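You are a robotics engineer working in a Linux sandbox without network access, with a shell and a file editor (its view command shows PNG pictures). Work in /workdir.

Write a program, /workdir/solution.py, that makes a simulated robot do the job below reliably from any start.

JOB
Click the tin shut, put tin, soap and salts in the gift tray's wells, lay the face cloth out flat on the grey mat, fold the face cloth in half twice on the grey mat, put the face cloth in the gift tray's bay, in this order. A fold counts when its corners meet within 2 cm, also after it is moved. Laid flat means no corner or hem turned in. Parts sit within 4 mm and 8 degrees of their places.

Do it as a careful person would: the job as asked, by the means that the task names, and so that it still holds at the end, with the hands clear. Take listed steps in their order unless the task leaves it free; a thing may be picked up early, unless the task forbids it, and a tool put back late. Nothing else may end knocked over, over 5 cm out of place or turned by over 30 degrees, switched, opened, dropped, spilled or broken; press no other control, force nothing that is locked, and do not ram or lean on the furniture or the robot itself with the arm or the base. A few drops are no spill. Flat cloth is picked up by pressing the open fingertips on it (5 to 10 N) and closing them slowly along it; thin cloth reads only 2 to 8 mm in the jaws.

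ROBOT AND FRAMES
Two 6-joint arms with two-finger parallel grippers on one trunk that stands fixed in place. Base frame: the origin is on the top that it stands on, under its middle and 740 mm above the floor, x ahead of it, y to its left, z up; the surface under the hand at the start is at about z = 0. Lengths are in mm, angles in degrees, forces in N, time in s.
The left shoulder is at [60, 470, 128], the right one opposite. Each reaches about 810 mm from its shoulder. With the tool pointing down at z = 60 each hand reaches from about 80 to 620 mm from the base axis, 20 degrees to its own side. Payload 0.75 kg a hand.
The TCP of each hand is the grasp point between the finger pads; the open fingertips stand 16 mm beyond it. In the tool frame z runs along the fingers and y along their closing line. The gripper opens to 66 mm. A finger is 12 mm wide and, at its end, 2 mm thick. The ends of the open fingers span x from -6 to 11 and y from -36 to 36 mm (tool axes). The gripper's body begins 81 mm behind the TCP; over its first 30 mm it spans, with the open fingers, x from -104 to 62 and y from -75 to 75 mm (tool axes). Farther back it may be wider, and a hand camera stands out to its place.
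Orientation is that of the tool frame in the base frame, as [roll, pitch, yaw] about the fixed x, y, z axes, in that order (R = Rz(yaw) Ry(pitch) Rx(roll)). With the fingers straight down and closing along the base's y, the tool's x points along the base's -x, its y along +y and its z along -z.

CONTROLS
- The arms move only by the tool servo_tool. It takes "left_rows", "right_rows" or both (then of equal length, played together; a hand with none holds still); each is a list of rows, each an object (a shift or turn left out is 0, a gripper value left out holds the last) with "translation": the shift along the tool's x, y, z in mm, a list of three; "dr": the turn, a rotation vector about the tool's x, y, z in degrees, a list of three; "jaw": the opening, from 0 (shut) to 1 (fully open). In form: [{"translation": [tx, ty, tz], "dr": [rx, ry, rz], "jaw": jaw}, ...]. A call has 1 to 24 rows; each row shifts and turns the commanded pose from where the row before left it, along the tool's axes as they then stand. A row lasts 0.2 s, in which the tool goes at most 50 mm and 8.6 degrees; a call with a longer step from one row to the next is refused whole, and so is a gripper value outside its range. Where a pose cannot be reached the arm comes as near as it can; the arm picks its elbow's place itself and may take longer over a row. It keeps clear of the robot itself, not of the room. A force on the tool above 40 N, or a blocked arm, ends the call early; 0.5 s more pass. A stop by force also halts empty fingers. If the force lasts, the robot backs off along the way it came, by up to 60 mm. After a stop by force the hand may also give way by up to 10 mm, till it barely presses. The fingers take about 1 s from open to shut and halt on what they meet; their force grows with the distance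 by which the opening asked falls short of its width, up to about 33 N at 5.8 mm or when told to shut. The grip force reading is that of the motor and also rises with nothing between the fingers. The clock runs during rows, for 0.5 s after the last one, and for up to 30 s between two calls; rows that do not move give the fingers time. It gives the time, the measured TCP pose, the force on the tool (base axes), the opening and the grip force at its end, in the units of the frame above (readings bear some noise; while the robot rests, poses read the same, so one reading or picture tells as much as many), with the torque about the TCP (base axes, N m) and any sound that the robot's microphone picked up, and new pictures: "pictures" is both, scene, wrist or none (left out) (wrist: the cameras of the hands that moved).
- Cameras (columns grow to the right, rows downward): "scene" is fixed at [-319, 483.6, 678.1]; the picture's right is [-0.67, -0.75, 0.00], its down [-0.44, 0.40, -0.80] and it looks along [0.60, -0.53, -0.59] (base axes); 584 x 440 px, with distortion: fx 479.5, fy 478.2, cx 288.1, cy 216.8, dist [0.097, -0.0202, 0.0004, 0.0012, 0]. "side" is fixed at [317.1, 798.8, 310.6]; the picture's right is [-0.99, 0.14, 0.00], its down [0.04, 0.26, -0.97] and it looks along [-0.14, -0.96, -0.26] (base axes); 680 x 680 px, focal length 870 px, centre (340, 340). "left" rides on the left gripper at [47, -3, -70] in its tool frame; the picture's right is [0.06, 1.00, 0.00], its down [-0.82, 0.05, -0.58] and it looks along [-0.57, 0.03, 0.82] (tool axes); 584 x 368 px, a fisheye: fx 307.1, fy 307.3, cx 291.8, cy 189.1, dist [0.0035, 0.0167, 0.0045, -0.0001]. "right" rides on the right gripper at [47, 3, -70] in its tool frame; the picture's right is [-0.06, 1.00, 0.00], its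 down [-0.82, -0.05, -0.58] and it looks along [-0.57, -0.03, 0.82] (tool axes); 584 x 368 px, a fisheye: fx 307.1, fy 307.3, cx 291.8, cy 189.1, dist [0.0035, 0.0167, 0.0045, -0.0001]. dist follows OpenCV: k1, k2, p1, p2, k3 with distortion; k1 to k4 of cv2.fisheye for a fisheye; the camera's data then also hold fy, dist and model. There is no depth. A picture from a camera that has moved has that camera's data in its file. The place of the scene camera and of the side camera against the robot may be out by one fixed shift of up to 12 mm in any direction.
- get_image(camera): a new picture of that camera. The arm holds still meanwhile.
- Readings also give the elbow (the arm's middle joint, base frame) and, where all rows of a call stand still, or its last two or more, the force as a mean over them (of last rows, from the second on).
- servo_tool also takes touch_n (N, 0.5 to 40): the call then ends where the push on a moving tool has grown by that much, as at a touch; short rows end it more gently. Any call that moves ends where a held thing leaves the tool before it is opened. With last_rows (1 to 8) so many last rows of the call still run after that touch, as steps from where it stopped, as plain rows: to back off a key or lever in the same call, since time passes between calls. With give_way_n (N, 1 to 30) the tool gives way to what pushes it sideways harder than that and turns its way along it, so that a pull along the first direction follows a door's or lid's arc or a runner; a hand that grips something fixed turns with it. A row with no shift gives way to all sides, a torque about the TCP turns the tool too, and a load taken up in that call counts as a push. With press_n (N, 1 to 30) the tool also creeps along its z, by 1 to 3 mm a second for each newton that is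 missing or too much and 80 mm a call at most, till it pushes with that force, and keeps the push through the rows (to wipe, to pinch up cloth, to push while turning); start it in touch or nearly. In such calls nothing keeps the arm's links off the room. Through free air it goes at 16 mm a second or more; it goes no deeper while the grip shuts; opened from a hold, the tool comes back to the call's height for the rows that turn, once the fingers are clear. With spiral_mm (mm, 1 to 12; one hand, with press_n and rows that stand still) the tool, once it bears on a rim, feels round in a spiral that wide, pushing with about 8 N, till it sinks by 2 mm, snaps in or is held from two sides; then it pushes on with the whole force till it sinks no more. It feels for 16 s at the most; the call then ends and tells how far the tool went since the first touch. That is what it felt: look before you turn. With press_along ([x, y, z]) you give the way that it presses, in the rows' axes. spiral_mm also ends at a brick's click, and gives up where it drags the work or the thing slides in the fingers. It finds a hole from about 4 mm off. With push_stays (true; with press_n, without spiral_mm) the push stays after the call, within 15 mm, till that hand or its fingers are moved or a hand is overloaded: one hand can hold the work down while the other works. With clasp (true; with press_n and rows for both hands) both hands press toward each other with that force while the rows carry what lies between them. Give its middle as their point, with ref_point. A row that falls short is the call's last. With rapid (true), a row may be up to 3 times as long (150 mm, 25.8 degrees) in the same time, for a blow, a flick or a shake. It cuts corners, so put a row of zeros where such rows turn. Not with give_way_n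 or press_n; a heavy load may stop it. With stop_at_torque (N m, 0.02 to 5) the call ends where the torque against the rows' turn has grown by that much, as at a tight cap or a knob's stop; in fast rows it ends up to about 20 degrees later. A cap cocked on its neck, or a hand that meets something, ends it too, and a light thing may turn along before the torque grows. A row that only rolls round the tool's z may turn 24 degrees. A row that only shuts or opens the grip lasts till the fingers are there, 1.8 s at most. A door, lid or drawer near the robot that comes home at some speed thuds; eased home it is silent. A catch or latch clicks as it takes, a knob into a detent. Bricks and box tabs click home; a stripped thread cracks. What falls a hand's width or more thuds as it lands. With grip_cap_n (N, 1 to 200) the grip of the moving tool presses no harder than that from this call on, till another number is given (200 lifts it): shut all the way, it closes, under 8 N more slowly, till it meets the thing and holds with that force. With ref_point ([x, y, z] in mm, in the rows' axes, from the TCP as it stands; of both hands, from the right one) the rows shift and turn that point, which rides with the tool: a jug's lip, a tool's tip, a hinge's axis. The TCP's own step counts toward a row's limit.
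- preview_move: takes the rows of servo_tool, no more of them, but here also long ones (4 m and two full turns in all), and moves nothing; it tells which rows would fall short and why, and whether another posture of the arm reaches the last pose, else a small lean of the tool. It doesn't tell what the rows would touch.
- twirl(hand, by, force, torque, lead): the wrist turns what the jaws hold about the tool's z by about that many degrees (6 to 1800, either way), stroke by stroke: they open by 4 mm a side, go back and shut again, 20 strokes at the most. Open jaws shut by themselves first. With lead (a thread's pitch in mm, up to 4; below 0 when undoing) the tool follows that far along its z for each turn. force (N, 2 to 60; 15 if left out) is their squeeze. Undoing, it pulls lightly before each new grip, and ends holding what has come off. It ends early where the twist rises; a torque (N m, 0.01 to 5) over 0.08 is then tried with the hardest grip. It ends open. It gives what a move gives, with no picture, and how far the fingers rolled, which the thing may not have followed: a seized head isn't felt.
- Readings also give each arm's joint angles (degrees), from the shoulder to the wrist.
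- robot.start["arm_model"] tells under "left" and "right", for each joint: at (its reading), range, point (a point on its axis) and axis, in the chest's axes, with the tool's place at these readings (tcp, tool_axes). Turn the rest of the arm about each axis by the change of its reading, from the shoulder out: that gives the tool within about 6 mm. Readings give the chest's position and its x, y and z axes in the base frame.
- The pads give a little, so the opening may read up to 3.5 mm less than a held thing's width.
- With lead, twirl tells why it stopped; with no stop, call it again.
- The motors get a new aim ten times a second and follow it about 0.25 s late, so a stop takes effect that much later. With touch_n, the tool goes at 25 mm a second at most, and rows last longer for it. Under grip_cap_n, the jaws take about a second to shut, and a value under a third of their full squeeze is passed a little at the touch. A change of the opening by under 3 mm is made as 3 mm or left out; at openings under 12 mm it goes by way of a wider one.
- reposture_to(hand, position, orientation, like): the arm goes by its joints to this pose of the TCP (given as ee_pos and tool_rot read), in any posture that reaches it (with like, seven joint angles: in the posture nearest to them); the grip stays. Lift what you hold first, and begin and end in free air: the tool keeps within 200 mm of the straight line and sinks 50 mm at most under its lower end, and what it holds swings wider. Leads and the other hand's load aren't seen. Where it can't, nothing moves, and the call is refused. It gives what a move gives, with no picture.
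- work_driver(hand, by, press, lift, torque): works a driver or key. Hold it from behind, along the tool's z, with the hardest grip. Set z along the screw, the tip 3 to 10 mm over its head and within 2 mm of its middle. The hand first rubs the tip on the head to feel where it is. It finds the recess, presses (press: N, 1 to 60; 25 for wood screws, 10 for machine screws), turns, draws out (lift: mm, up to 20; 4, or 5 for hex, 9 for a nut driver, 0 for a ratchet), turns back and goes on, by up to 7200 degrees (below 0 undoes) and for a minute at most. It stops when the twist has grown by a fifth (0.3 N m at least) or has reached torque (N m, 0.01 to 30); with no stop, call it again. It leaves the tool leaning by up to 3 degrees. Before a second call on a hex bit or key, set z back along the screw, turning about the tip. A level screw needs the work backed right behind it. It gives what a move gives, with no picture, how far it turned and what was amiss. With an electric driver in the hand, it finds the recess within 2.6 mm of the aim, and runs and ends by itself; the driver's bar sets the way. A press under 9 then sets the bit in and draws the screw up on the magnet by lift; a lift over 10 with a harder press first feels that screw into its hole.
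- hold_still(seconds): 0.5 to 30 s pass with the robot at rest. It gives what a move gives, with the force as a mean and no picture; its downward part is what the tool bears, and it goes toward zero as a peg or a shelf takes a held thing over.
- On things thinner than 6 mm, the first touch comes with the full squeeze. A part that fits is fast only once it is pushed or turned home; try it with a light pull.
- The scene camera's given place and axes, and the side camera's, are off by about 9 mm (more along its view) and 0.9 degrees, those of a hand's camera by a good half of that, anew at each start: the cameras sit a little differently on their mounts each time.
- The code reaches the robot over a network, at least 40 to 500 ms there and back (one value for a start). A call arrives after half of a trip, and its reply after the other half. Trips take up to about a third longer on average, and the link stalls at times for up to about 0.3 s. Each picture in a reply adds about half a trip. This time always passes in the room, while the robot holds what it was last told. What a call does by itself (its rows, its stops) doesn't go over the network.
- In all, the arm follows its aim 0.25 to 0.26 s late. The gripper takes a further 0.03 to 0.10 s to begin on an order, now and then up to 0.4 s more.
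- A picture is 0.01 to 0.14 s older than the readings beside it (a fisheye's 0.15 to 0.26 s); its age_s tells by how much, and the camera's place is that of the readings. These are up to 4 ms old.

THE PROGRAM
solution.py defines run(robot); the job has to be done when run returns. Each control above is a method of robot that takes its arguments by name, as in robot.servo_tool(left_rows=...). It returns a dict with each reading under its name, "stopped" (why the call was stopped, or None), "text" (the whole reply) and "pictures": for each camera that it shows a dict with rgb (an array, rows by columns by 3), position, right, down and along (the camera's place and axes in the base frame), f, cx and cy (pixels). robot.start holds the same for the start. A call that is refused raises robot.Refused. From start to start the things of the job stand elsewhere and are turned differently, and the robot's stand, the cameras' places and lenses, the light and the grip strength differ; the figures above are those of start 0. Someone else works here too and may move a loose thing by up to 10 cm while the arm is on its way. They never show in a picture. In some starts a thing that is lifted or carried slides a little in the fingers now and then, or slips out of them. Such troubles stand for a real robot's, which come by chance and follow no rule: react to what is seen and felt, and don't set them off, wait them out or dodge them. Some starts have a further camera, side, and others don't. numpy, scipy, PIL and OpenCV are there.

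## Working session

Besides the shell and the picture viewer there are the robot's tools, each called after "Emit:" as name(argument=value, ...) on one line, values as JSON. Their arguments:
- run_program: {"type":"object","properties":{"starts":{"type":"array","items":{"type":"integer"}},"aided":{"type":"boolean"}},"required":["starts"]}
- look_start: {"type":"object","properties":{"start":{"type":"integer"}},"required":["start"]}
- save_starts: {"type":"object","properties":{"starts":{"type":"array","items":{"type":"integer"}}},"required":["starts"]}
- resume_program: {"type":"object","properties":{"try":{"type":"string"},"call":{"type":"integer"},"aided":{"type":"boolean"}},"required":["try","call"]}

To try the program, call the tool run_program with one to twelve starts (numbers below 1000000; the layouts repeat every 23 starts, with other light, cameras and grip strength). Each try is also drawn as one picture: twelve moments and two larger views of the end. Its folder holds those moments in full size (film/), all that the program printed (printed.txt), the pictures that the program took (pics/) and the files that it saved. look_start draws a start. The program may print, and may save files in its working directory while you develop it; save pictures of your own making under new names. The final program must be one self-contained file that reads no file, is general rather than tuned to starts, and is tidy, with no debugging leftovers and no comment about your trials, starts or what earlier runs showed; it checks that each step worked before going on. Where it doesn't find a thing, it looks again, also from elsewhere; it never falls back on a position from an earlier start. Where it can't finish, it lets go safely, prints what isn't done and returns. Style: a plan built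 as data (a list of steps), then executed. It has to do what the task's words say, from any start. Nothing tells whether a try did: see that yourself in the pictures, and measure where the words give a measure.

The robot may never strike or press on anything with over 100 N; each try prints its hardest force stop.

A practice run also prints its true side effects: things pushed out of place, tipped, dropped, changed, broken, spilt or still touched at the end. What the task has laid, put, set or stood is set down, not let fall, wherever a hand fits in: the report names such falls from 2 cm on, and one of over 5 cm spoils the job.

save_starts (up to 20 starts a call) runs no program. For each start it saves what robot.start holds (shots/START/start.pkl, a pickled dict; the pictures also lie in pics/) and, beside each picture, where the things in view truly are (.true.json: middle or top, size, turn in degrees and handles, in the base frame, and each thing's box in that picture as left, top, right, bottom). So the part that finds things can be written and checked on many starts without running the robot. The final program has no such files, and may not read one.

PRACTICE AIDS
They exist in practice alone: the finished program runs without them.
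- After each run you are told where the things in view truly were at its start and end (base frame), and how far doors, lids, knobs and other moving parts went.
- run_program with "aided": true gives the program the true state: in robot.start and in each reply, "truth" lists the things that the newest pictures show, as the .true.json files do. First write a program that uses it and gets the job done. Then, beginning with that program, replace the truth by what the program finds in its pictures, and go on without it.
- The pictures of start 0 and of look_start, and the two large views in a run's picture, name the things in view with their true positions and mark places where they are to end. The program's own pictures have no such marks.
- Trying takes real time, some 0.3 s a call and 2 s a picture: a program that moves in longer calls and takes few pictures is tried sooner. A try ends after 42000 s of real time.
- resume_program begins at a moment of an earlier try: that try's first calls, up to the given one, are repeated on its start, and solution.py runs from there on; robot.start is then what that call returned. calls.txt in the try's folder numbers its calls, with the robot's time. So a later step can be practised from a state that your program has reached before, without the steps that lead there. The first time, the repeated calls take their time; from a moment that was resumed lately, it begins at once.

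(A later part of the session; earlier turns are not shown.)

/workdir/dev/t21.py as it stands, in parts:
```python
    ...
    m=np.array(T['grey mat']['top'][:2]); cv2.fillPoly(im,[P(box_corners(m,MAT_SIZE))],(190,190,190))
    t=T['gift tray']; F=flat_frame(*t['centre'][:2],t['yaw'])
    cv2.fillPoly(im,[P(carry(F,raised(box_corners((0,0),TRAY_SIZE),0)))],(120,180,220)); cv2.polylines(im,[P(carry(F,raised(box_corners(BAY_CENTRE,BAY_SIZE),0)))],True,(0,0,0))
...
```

```bash
cd /workdir; sed -i "s|t=T\['gift tray'\]; F=flat_frame(\*t\['centre'\]\[:2\],t\['yaw'\])|t=T[\"gift tray's bay\"]; F=flat_frame(*t['top'][:2],t['yaw'])@flat_frame(0,41,0); t['centre']=F[:2,3].round()|" dev/t21.py; python3 dev/t21.py | tail -12
```

```text
8 mat [ 185. -160.] tray [259.  59.] 41.0 heap [294.0, -450.0] c2 [ 330. -313.] []
9 mat [ 185. -210.] tray [254. 218.] -136.0 heap [305.0, -537.0] c2 [ 327. -397.] []
10 mat [ 185. -110.] tray [269. 207.] -8.0 heap [302.0, -391.0] c2 [ 315. -250.] []
11 mat [ 185. -210.] tray [263. 170.] -39.0 heap [285.0, -480.0] c2 [ 251. -342.] []
12 mat [ 185. -210.] tray [223. 212.] -75.0 heap [309.0, -542.0] c2 [ 291. -402.] []
13 mat [ 185. -210.] tray [241. 202.] 40.0 heap [306.0, -482.0] c2 [ 296. -343.] []
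14 mat [ 185. -110.] tray [313. 201.] 146.0 heap [315.0, -392.0] c2 [ 295. -252.] []
15 mat [ 185. -110.] tray [269.  79.] 45.0 heap [323.0, -411.0] c2 [ 335. -269.] ['cotton bud pot', 'jar candle']
16 mat [ 185. -110.] tray [259. 220.] -102.0 heap [328.0, -442.0] c2 [ 316. -302.] ['cotton bud pot']
17 mat [ 185. -210.] tray [281.  78.] 135.0 heap [287.0, -554.0] c2 [ 251. -418.] ['cotton bud pot', 'jar candle']
18 mat [ 185. -160.] tray [310. 191.] 91.0 heap [273.0, -495.0] c2 [ 301. -355.] ['cotton bud pot']
19 mat [ 135. -160.] tray [138. 231.] 111.0 heap [306.0, -510.0] c2 [ 319. -368.] []
```

View /workdir/tmp/m1.png

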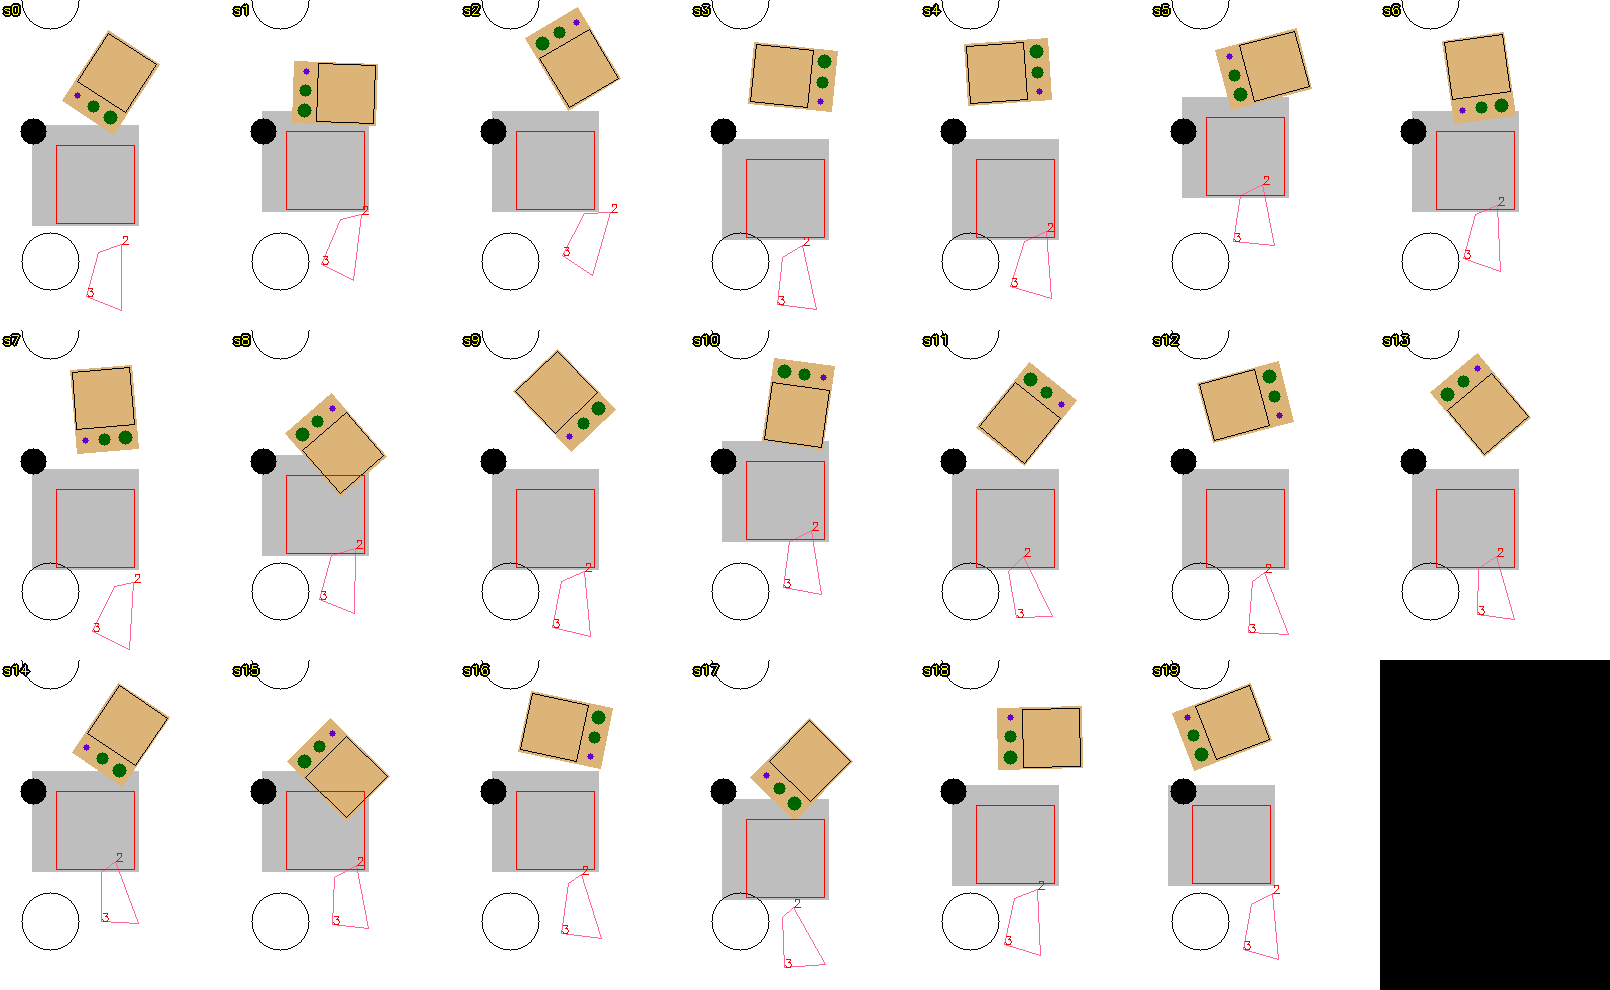

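```bash
cd /workdir; grep -n "stopped" runs/013_*/trace.txt | cut -c1-330; grep -n "rest_pose" -A4 runs/013_start5/solution.py | head -12; f=$(grep -l "stopped" runs/013_*/trace.txt | head -1); grep -B12 -A3 "stopped" $f | cut -c1-200 | tail -24
```

```text
runs/013_start10/trace.txt:92:#57 t132.4 w760 R [238.7 -57.8  55.2] F[4. 9. 2.] g8.5/16  stops so far: 1, the hardest at 51 N | stopped in row 14 (right hand): the force on the tool passed its limit at 51 N (the readings are from after the stop) (hand on the other arm); the commanded pose is now the measured one
625:    def rest_pose(self, arm):
626-        """Out of the other arm's way, high over the table."""
627-        point = arm.base + [210, -0.1 * arm.base[1]]
628-        return stance(point, 220, arm.outward(point))
629-
--
631:        rest = self.rest_pose(arm)
632-        if norm(arm.goal[:3] - rest[:3]) > 5:
633-            self.travel(arm, rest, **options)
634-
635-    def travel(self, arm, pose, height=110, speed=220, **options):
--
#48 t105.2 w565 L [151.9 -35.9  34.6] F[-0. -7. -4.] g21.6/0  left hand out of reach, approached as far as the arm can: row 1 (row 1: the arm would meet the robot's body; short by 39.0 mm and 7.0 degr
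#49 t110.5 w599 R [ 236.8 -117.5  275.7] F[-2. -6. -5.] g65.7/0 ['right'] 
#50 t116.3 w629 R [ 205.8 -143.4  147.4] F[0. 1. 3.] g65.7/0  
#51 t119.1 w643 R [ 192.6 -162.2   63.3] F[0. 1. 3.] g65.7/0  
#52 t120.2 w650 R [ 193.  -160.6   37.2] F[1. 1. 4.] g65.7/0  
#53 t121.2 w656 R [ 193.1 -160.5   29.7] F[1. 1. 3.] g65.7/0  
#54 t125.5 w697 R [ 193.2 -160.    22.4] F[ 0. -1.  8.] g9.0/17 ['right'] 
   pinch right 9.0 off [ 0.6  0.9  0.6 -0.3  0.1  0.2]
! f2 gap 9.0
#55 t128.6 w725 R [ 187.9 -182.9  186.2] F[ 0.  1. -5.] g8.8/17  
#56 get_image side
   cloth lifted2 [[232, -234, 58], [253, -158, 61], [239, -197, 48], [228, -213, 45]] 0.1 198.0
#57 t132.4 w760 R [238.7 -57.8  55.2] F[4. 9. 2.] g8.5/16  stops so far: 1, the hardest at 51 N | stopped in row 14 (right hand): the force on the tool passed its limit at 51 N (the readings are from 
#58 get_image side
   cloth down2 [[271, -186, 10], [267, -151, 3], [248, -175, 3], [242, -185, 5]] 0.25 72.0
#59 t134.7 w783 R [238.7 -58.2  52.1] F[1. 4. 1.] g33.6/0  stops so far: 1, the hardest at 51 N
```

```bash
cd /workdir; grep -E "^#(4[0-9]) " runs/013_start10/trace.txt | cut -c1-420; grep -l "out of reach\|robot's body" runs/01[0-3]_*/trace.txt | tr '\n' ' '; grep -h "robot's body" runs/01[0-3]_*/trace.txt | cut -c1-250
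```

```text
#40 t93.5 w458 L [218.6 -50.3  20.7] F[ 0. -2. 10.] g6.9/16 R [ 182.7 -277.8   20.3] F[1. 2. 7.] g6.6/20 ['right', 'left'] 
#41 t96.9 w487 L [287.2 -61.9 183.5] F[-8. 14. -6.] g6.8/16 R [ 249.8 -291.3  186.9] F[-4. -3. -4.] g6.5/20  
#42 get_image side
#43 t100.6 w528 L [157.8 -40.9  40.5] F[-0. -2.  2.] g6.6/16 R [ 126.  -265.6   37.6] F[ 2. -3.  1.] g6.3/19  left hand out of reach, approached as far as the arm can: row 13 (row 13: the arm would meet the robot's body; short by 5.0 mm and 2.0 degrees)
#44 get_image side
#45 t102.9 w545 L [158.2 -40.5  40.3] F[-0. -0.  2.] g21.6/0 R [ 125.6 -265.2   37.2] F[-1.  2. -1.] g22.3/0  
#46 t103.9 w553 L [158.2 -40.4  40.1] F[ 0. -2.  3.] g21.6/0 R [  97.8 -260.2   40.3] F[ 2. -3.  2.] g22.3/0  left hand out of reach, approached as far as the arm can: row 1 (row 1: the arm would meet the robot's body; short by 29.0 mm and 2.0 degrees)
#47 get_image side
#48 t105.2 w565 L [151.9 -35.9  34.6] F[-0. -7. -4.] g21.6/0  left hand out of reach, approached as far as the arm can: row 1 (row 1: the arm would meet the robot's body; short by 39.0 mm and 7.0 degrees)
#49 t110.5 w599 R [ 236.8 -117.5  275.7] F[-2. -6. -5.] g65.7/0 ['right'] 
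runs/012_start6/trace.txt runs/013_start0/trace.txt runs/013_start1/trace.txt runs/013_start10/trace.txt runs/013_start11/trace.txt runs/013_start5/trace.txt runs/013_start7/trace.txt #36 t87.4 w780 L [147.8 -82.7  33.5] F[0. 1. 2.] g4.4/33 R [ 146.  -306.2   27.8] F[1. 1. 2.] g7.6/24  right hand out of reach, approached as far as the arm can: row 14 (row 14: the arm would meet the robot's body; short by 7.0 mm and 0.0 degrees)
#39 t89.8 w806 L [137.8 -81.7  38.6] F[-1. -1. -5.] g22.3/0 R [ 141.8 -308.    27.9] F[-1.  4. -3.] g21.4/0  right hand out of reach, approached as far as the arm can: row 1 (row 1: the arm would meet the robot's body; short by 21.0 mm and 2.0 degree
#36 t82.3 w474 R [ 133.9 -361.5   67.3] F[-0. -0.  4.] g64.2/0  right hand out of reach, approached as far as the arm can: row 8 (row 8: the arm would meet the robot's body; short by 13.0 mm and 0.0 degrees)
#37 t83.1 w479 L [ 183.5 -127.9   41.8] F[-4. 15. -2.] g63.5/0 R [ 134.3 -361.8   62.6] F[-1.  1.  4.] g64.2/0  right hand out of reach, approached as far as the arm can: row 1 (row 1: the arm would meet the robot's body; short by 19.0 mm and 1.0 deg
#38 t83.9 w483 L [ 183.7 -129.9   25.6] F[-4. 17. -1.] g63.5/0 R [ 134.6 -361.3   61.5] F[-0. -1.  3.] g64.2/0  right hand out of reach, approached as far as the arm can: row 1 (row 1: the arm would meet the robot's body; short by 38.0 mm and 1.0 deg
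#44 t103.7 w604 L [170.4 -60.1  79.7] F[  1. -32.  -8.] g10.0/23 R [ 177.9 -338.7   43.3] F[-4. 34.  3.] g4.8/29  right hand out of reach, approached as far as the arm can: row 14 (row 14: the arm would meet the robot's body; short by 17.0 mm and 0.0
#43 t100.6 w528 L [157.8 -40.9  40.5] F[-0. -2.  2.] g6.6/16 R [ 126.  -265.6   37.6] F[ 2. -3.  1.] g6.3/19  left hand out of reach, approached as far as the arm can: row 13 (row 13: the arm would meet the robot's body; short by 5.0 mm and 2.0 degre
#46 t103.9 w553 L [158.2 -40.4  40.1] F[ 0. -2.  3.] g21.6/0 R [  97.8 -260.2   40.3] F[ 2. -3.  2.] g22.3/0  left hand out of reach, approached as far as the arm can: row 1 (row 1: the arm would meet the robot's body; short by 29.0 mm and 2.0 degree
#48 t105.2 w565 L [151.9 -35.9  34.6] F[-0. -7. -4.] g21.6/0  left hand out of reach, approached as far as the arm can: row 1 (row 1: the arm would meet the robot's body; short by 39.0 mm and 7.0 degrees)
#44 t109.3 w612 L [149.1 -82.6  42.8] F[0. 2. 2.] g6.5/14 R [ 173.7 -326.2   38.5] F[1. 2. 2.] g6.8/12  right hand out of reach, approached as far as the arm can: row 14 (row 14: the arm would meet the robot's body; short by 15.0 mm and 0.0 degrees)
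#47 t112.8 w638 L [121.8 -79.9  53.5] F[ 1. -2. -5.] g21.6/0 R [ 123.1 -321.2   57.9] F[ 1.  1. -5.] g22.0/0  left hand out of reach, approached as far as the arm can: row 3 (row 3: the arm would meet the robot's body; short by 6.0 mm and 0.0 degrees
#46 t108.4 w616 L [138.   15.9  39. ] F[ 0. -8. -4.] g21.8/0 R [  80.  -194.5   52.6] F[ 1. -0. -5.] g21.8/0  left hand out of reach, approached as far as the arm can: row 2 (row 2: the arm would meet the robot's body; short by 17.0 mm and 1.0 degree
#46 t105.7 w644 L [139.2 -97.6  37.2] F[ 5. -9. -4.] g22.4/0 R [  82.9 -278.5   46.1] F[ 1.  0. -5.] g22.4/0  left hand out of reach, approached as far as the arm can: row 2 (row 2: the arm would meet the robot's body; short by 12.0 mm and 0.0 degree
#48 t106.8 w653 L [138.8 -97.7  37.2] F[ 6. -9. -4.] g22.4/0  left hand out of reach, approached as far as the arm can: row 1 (row 1: the arm would meet the robot's body; short by 50.0 mm and 9.0 degrees)
```

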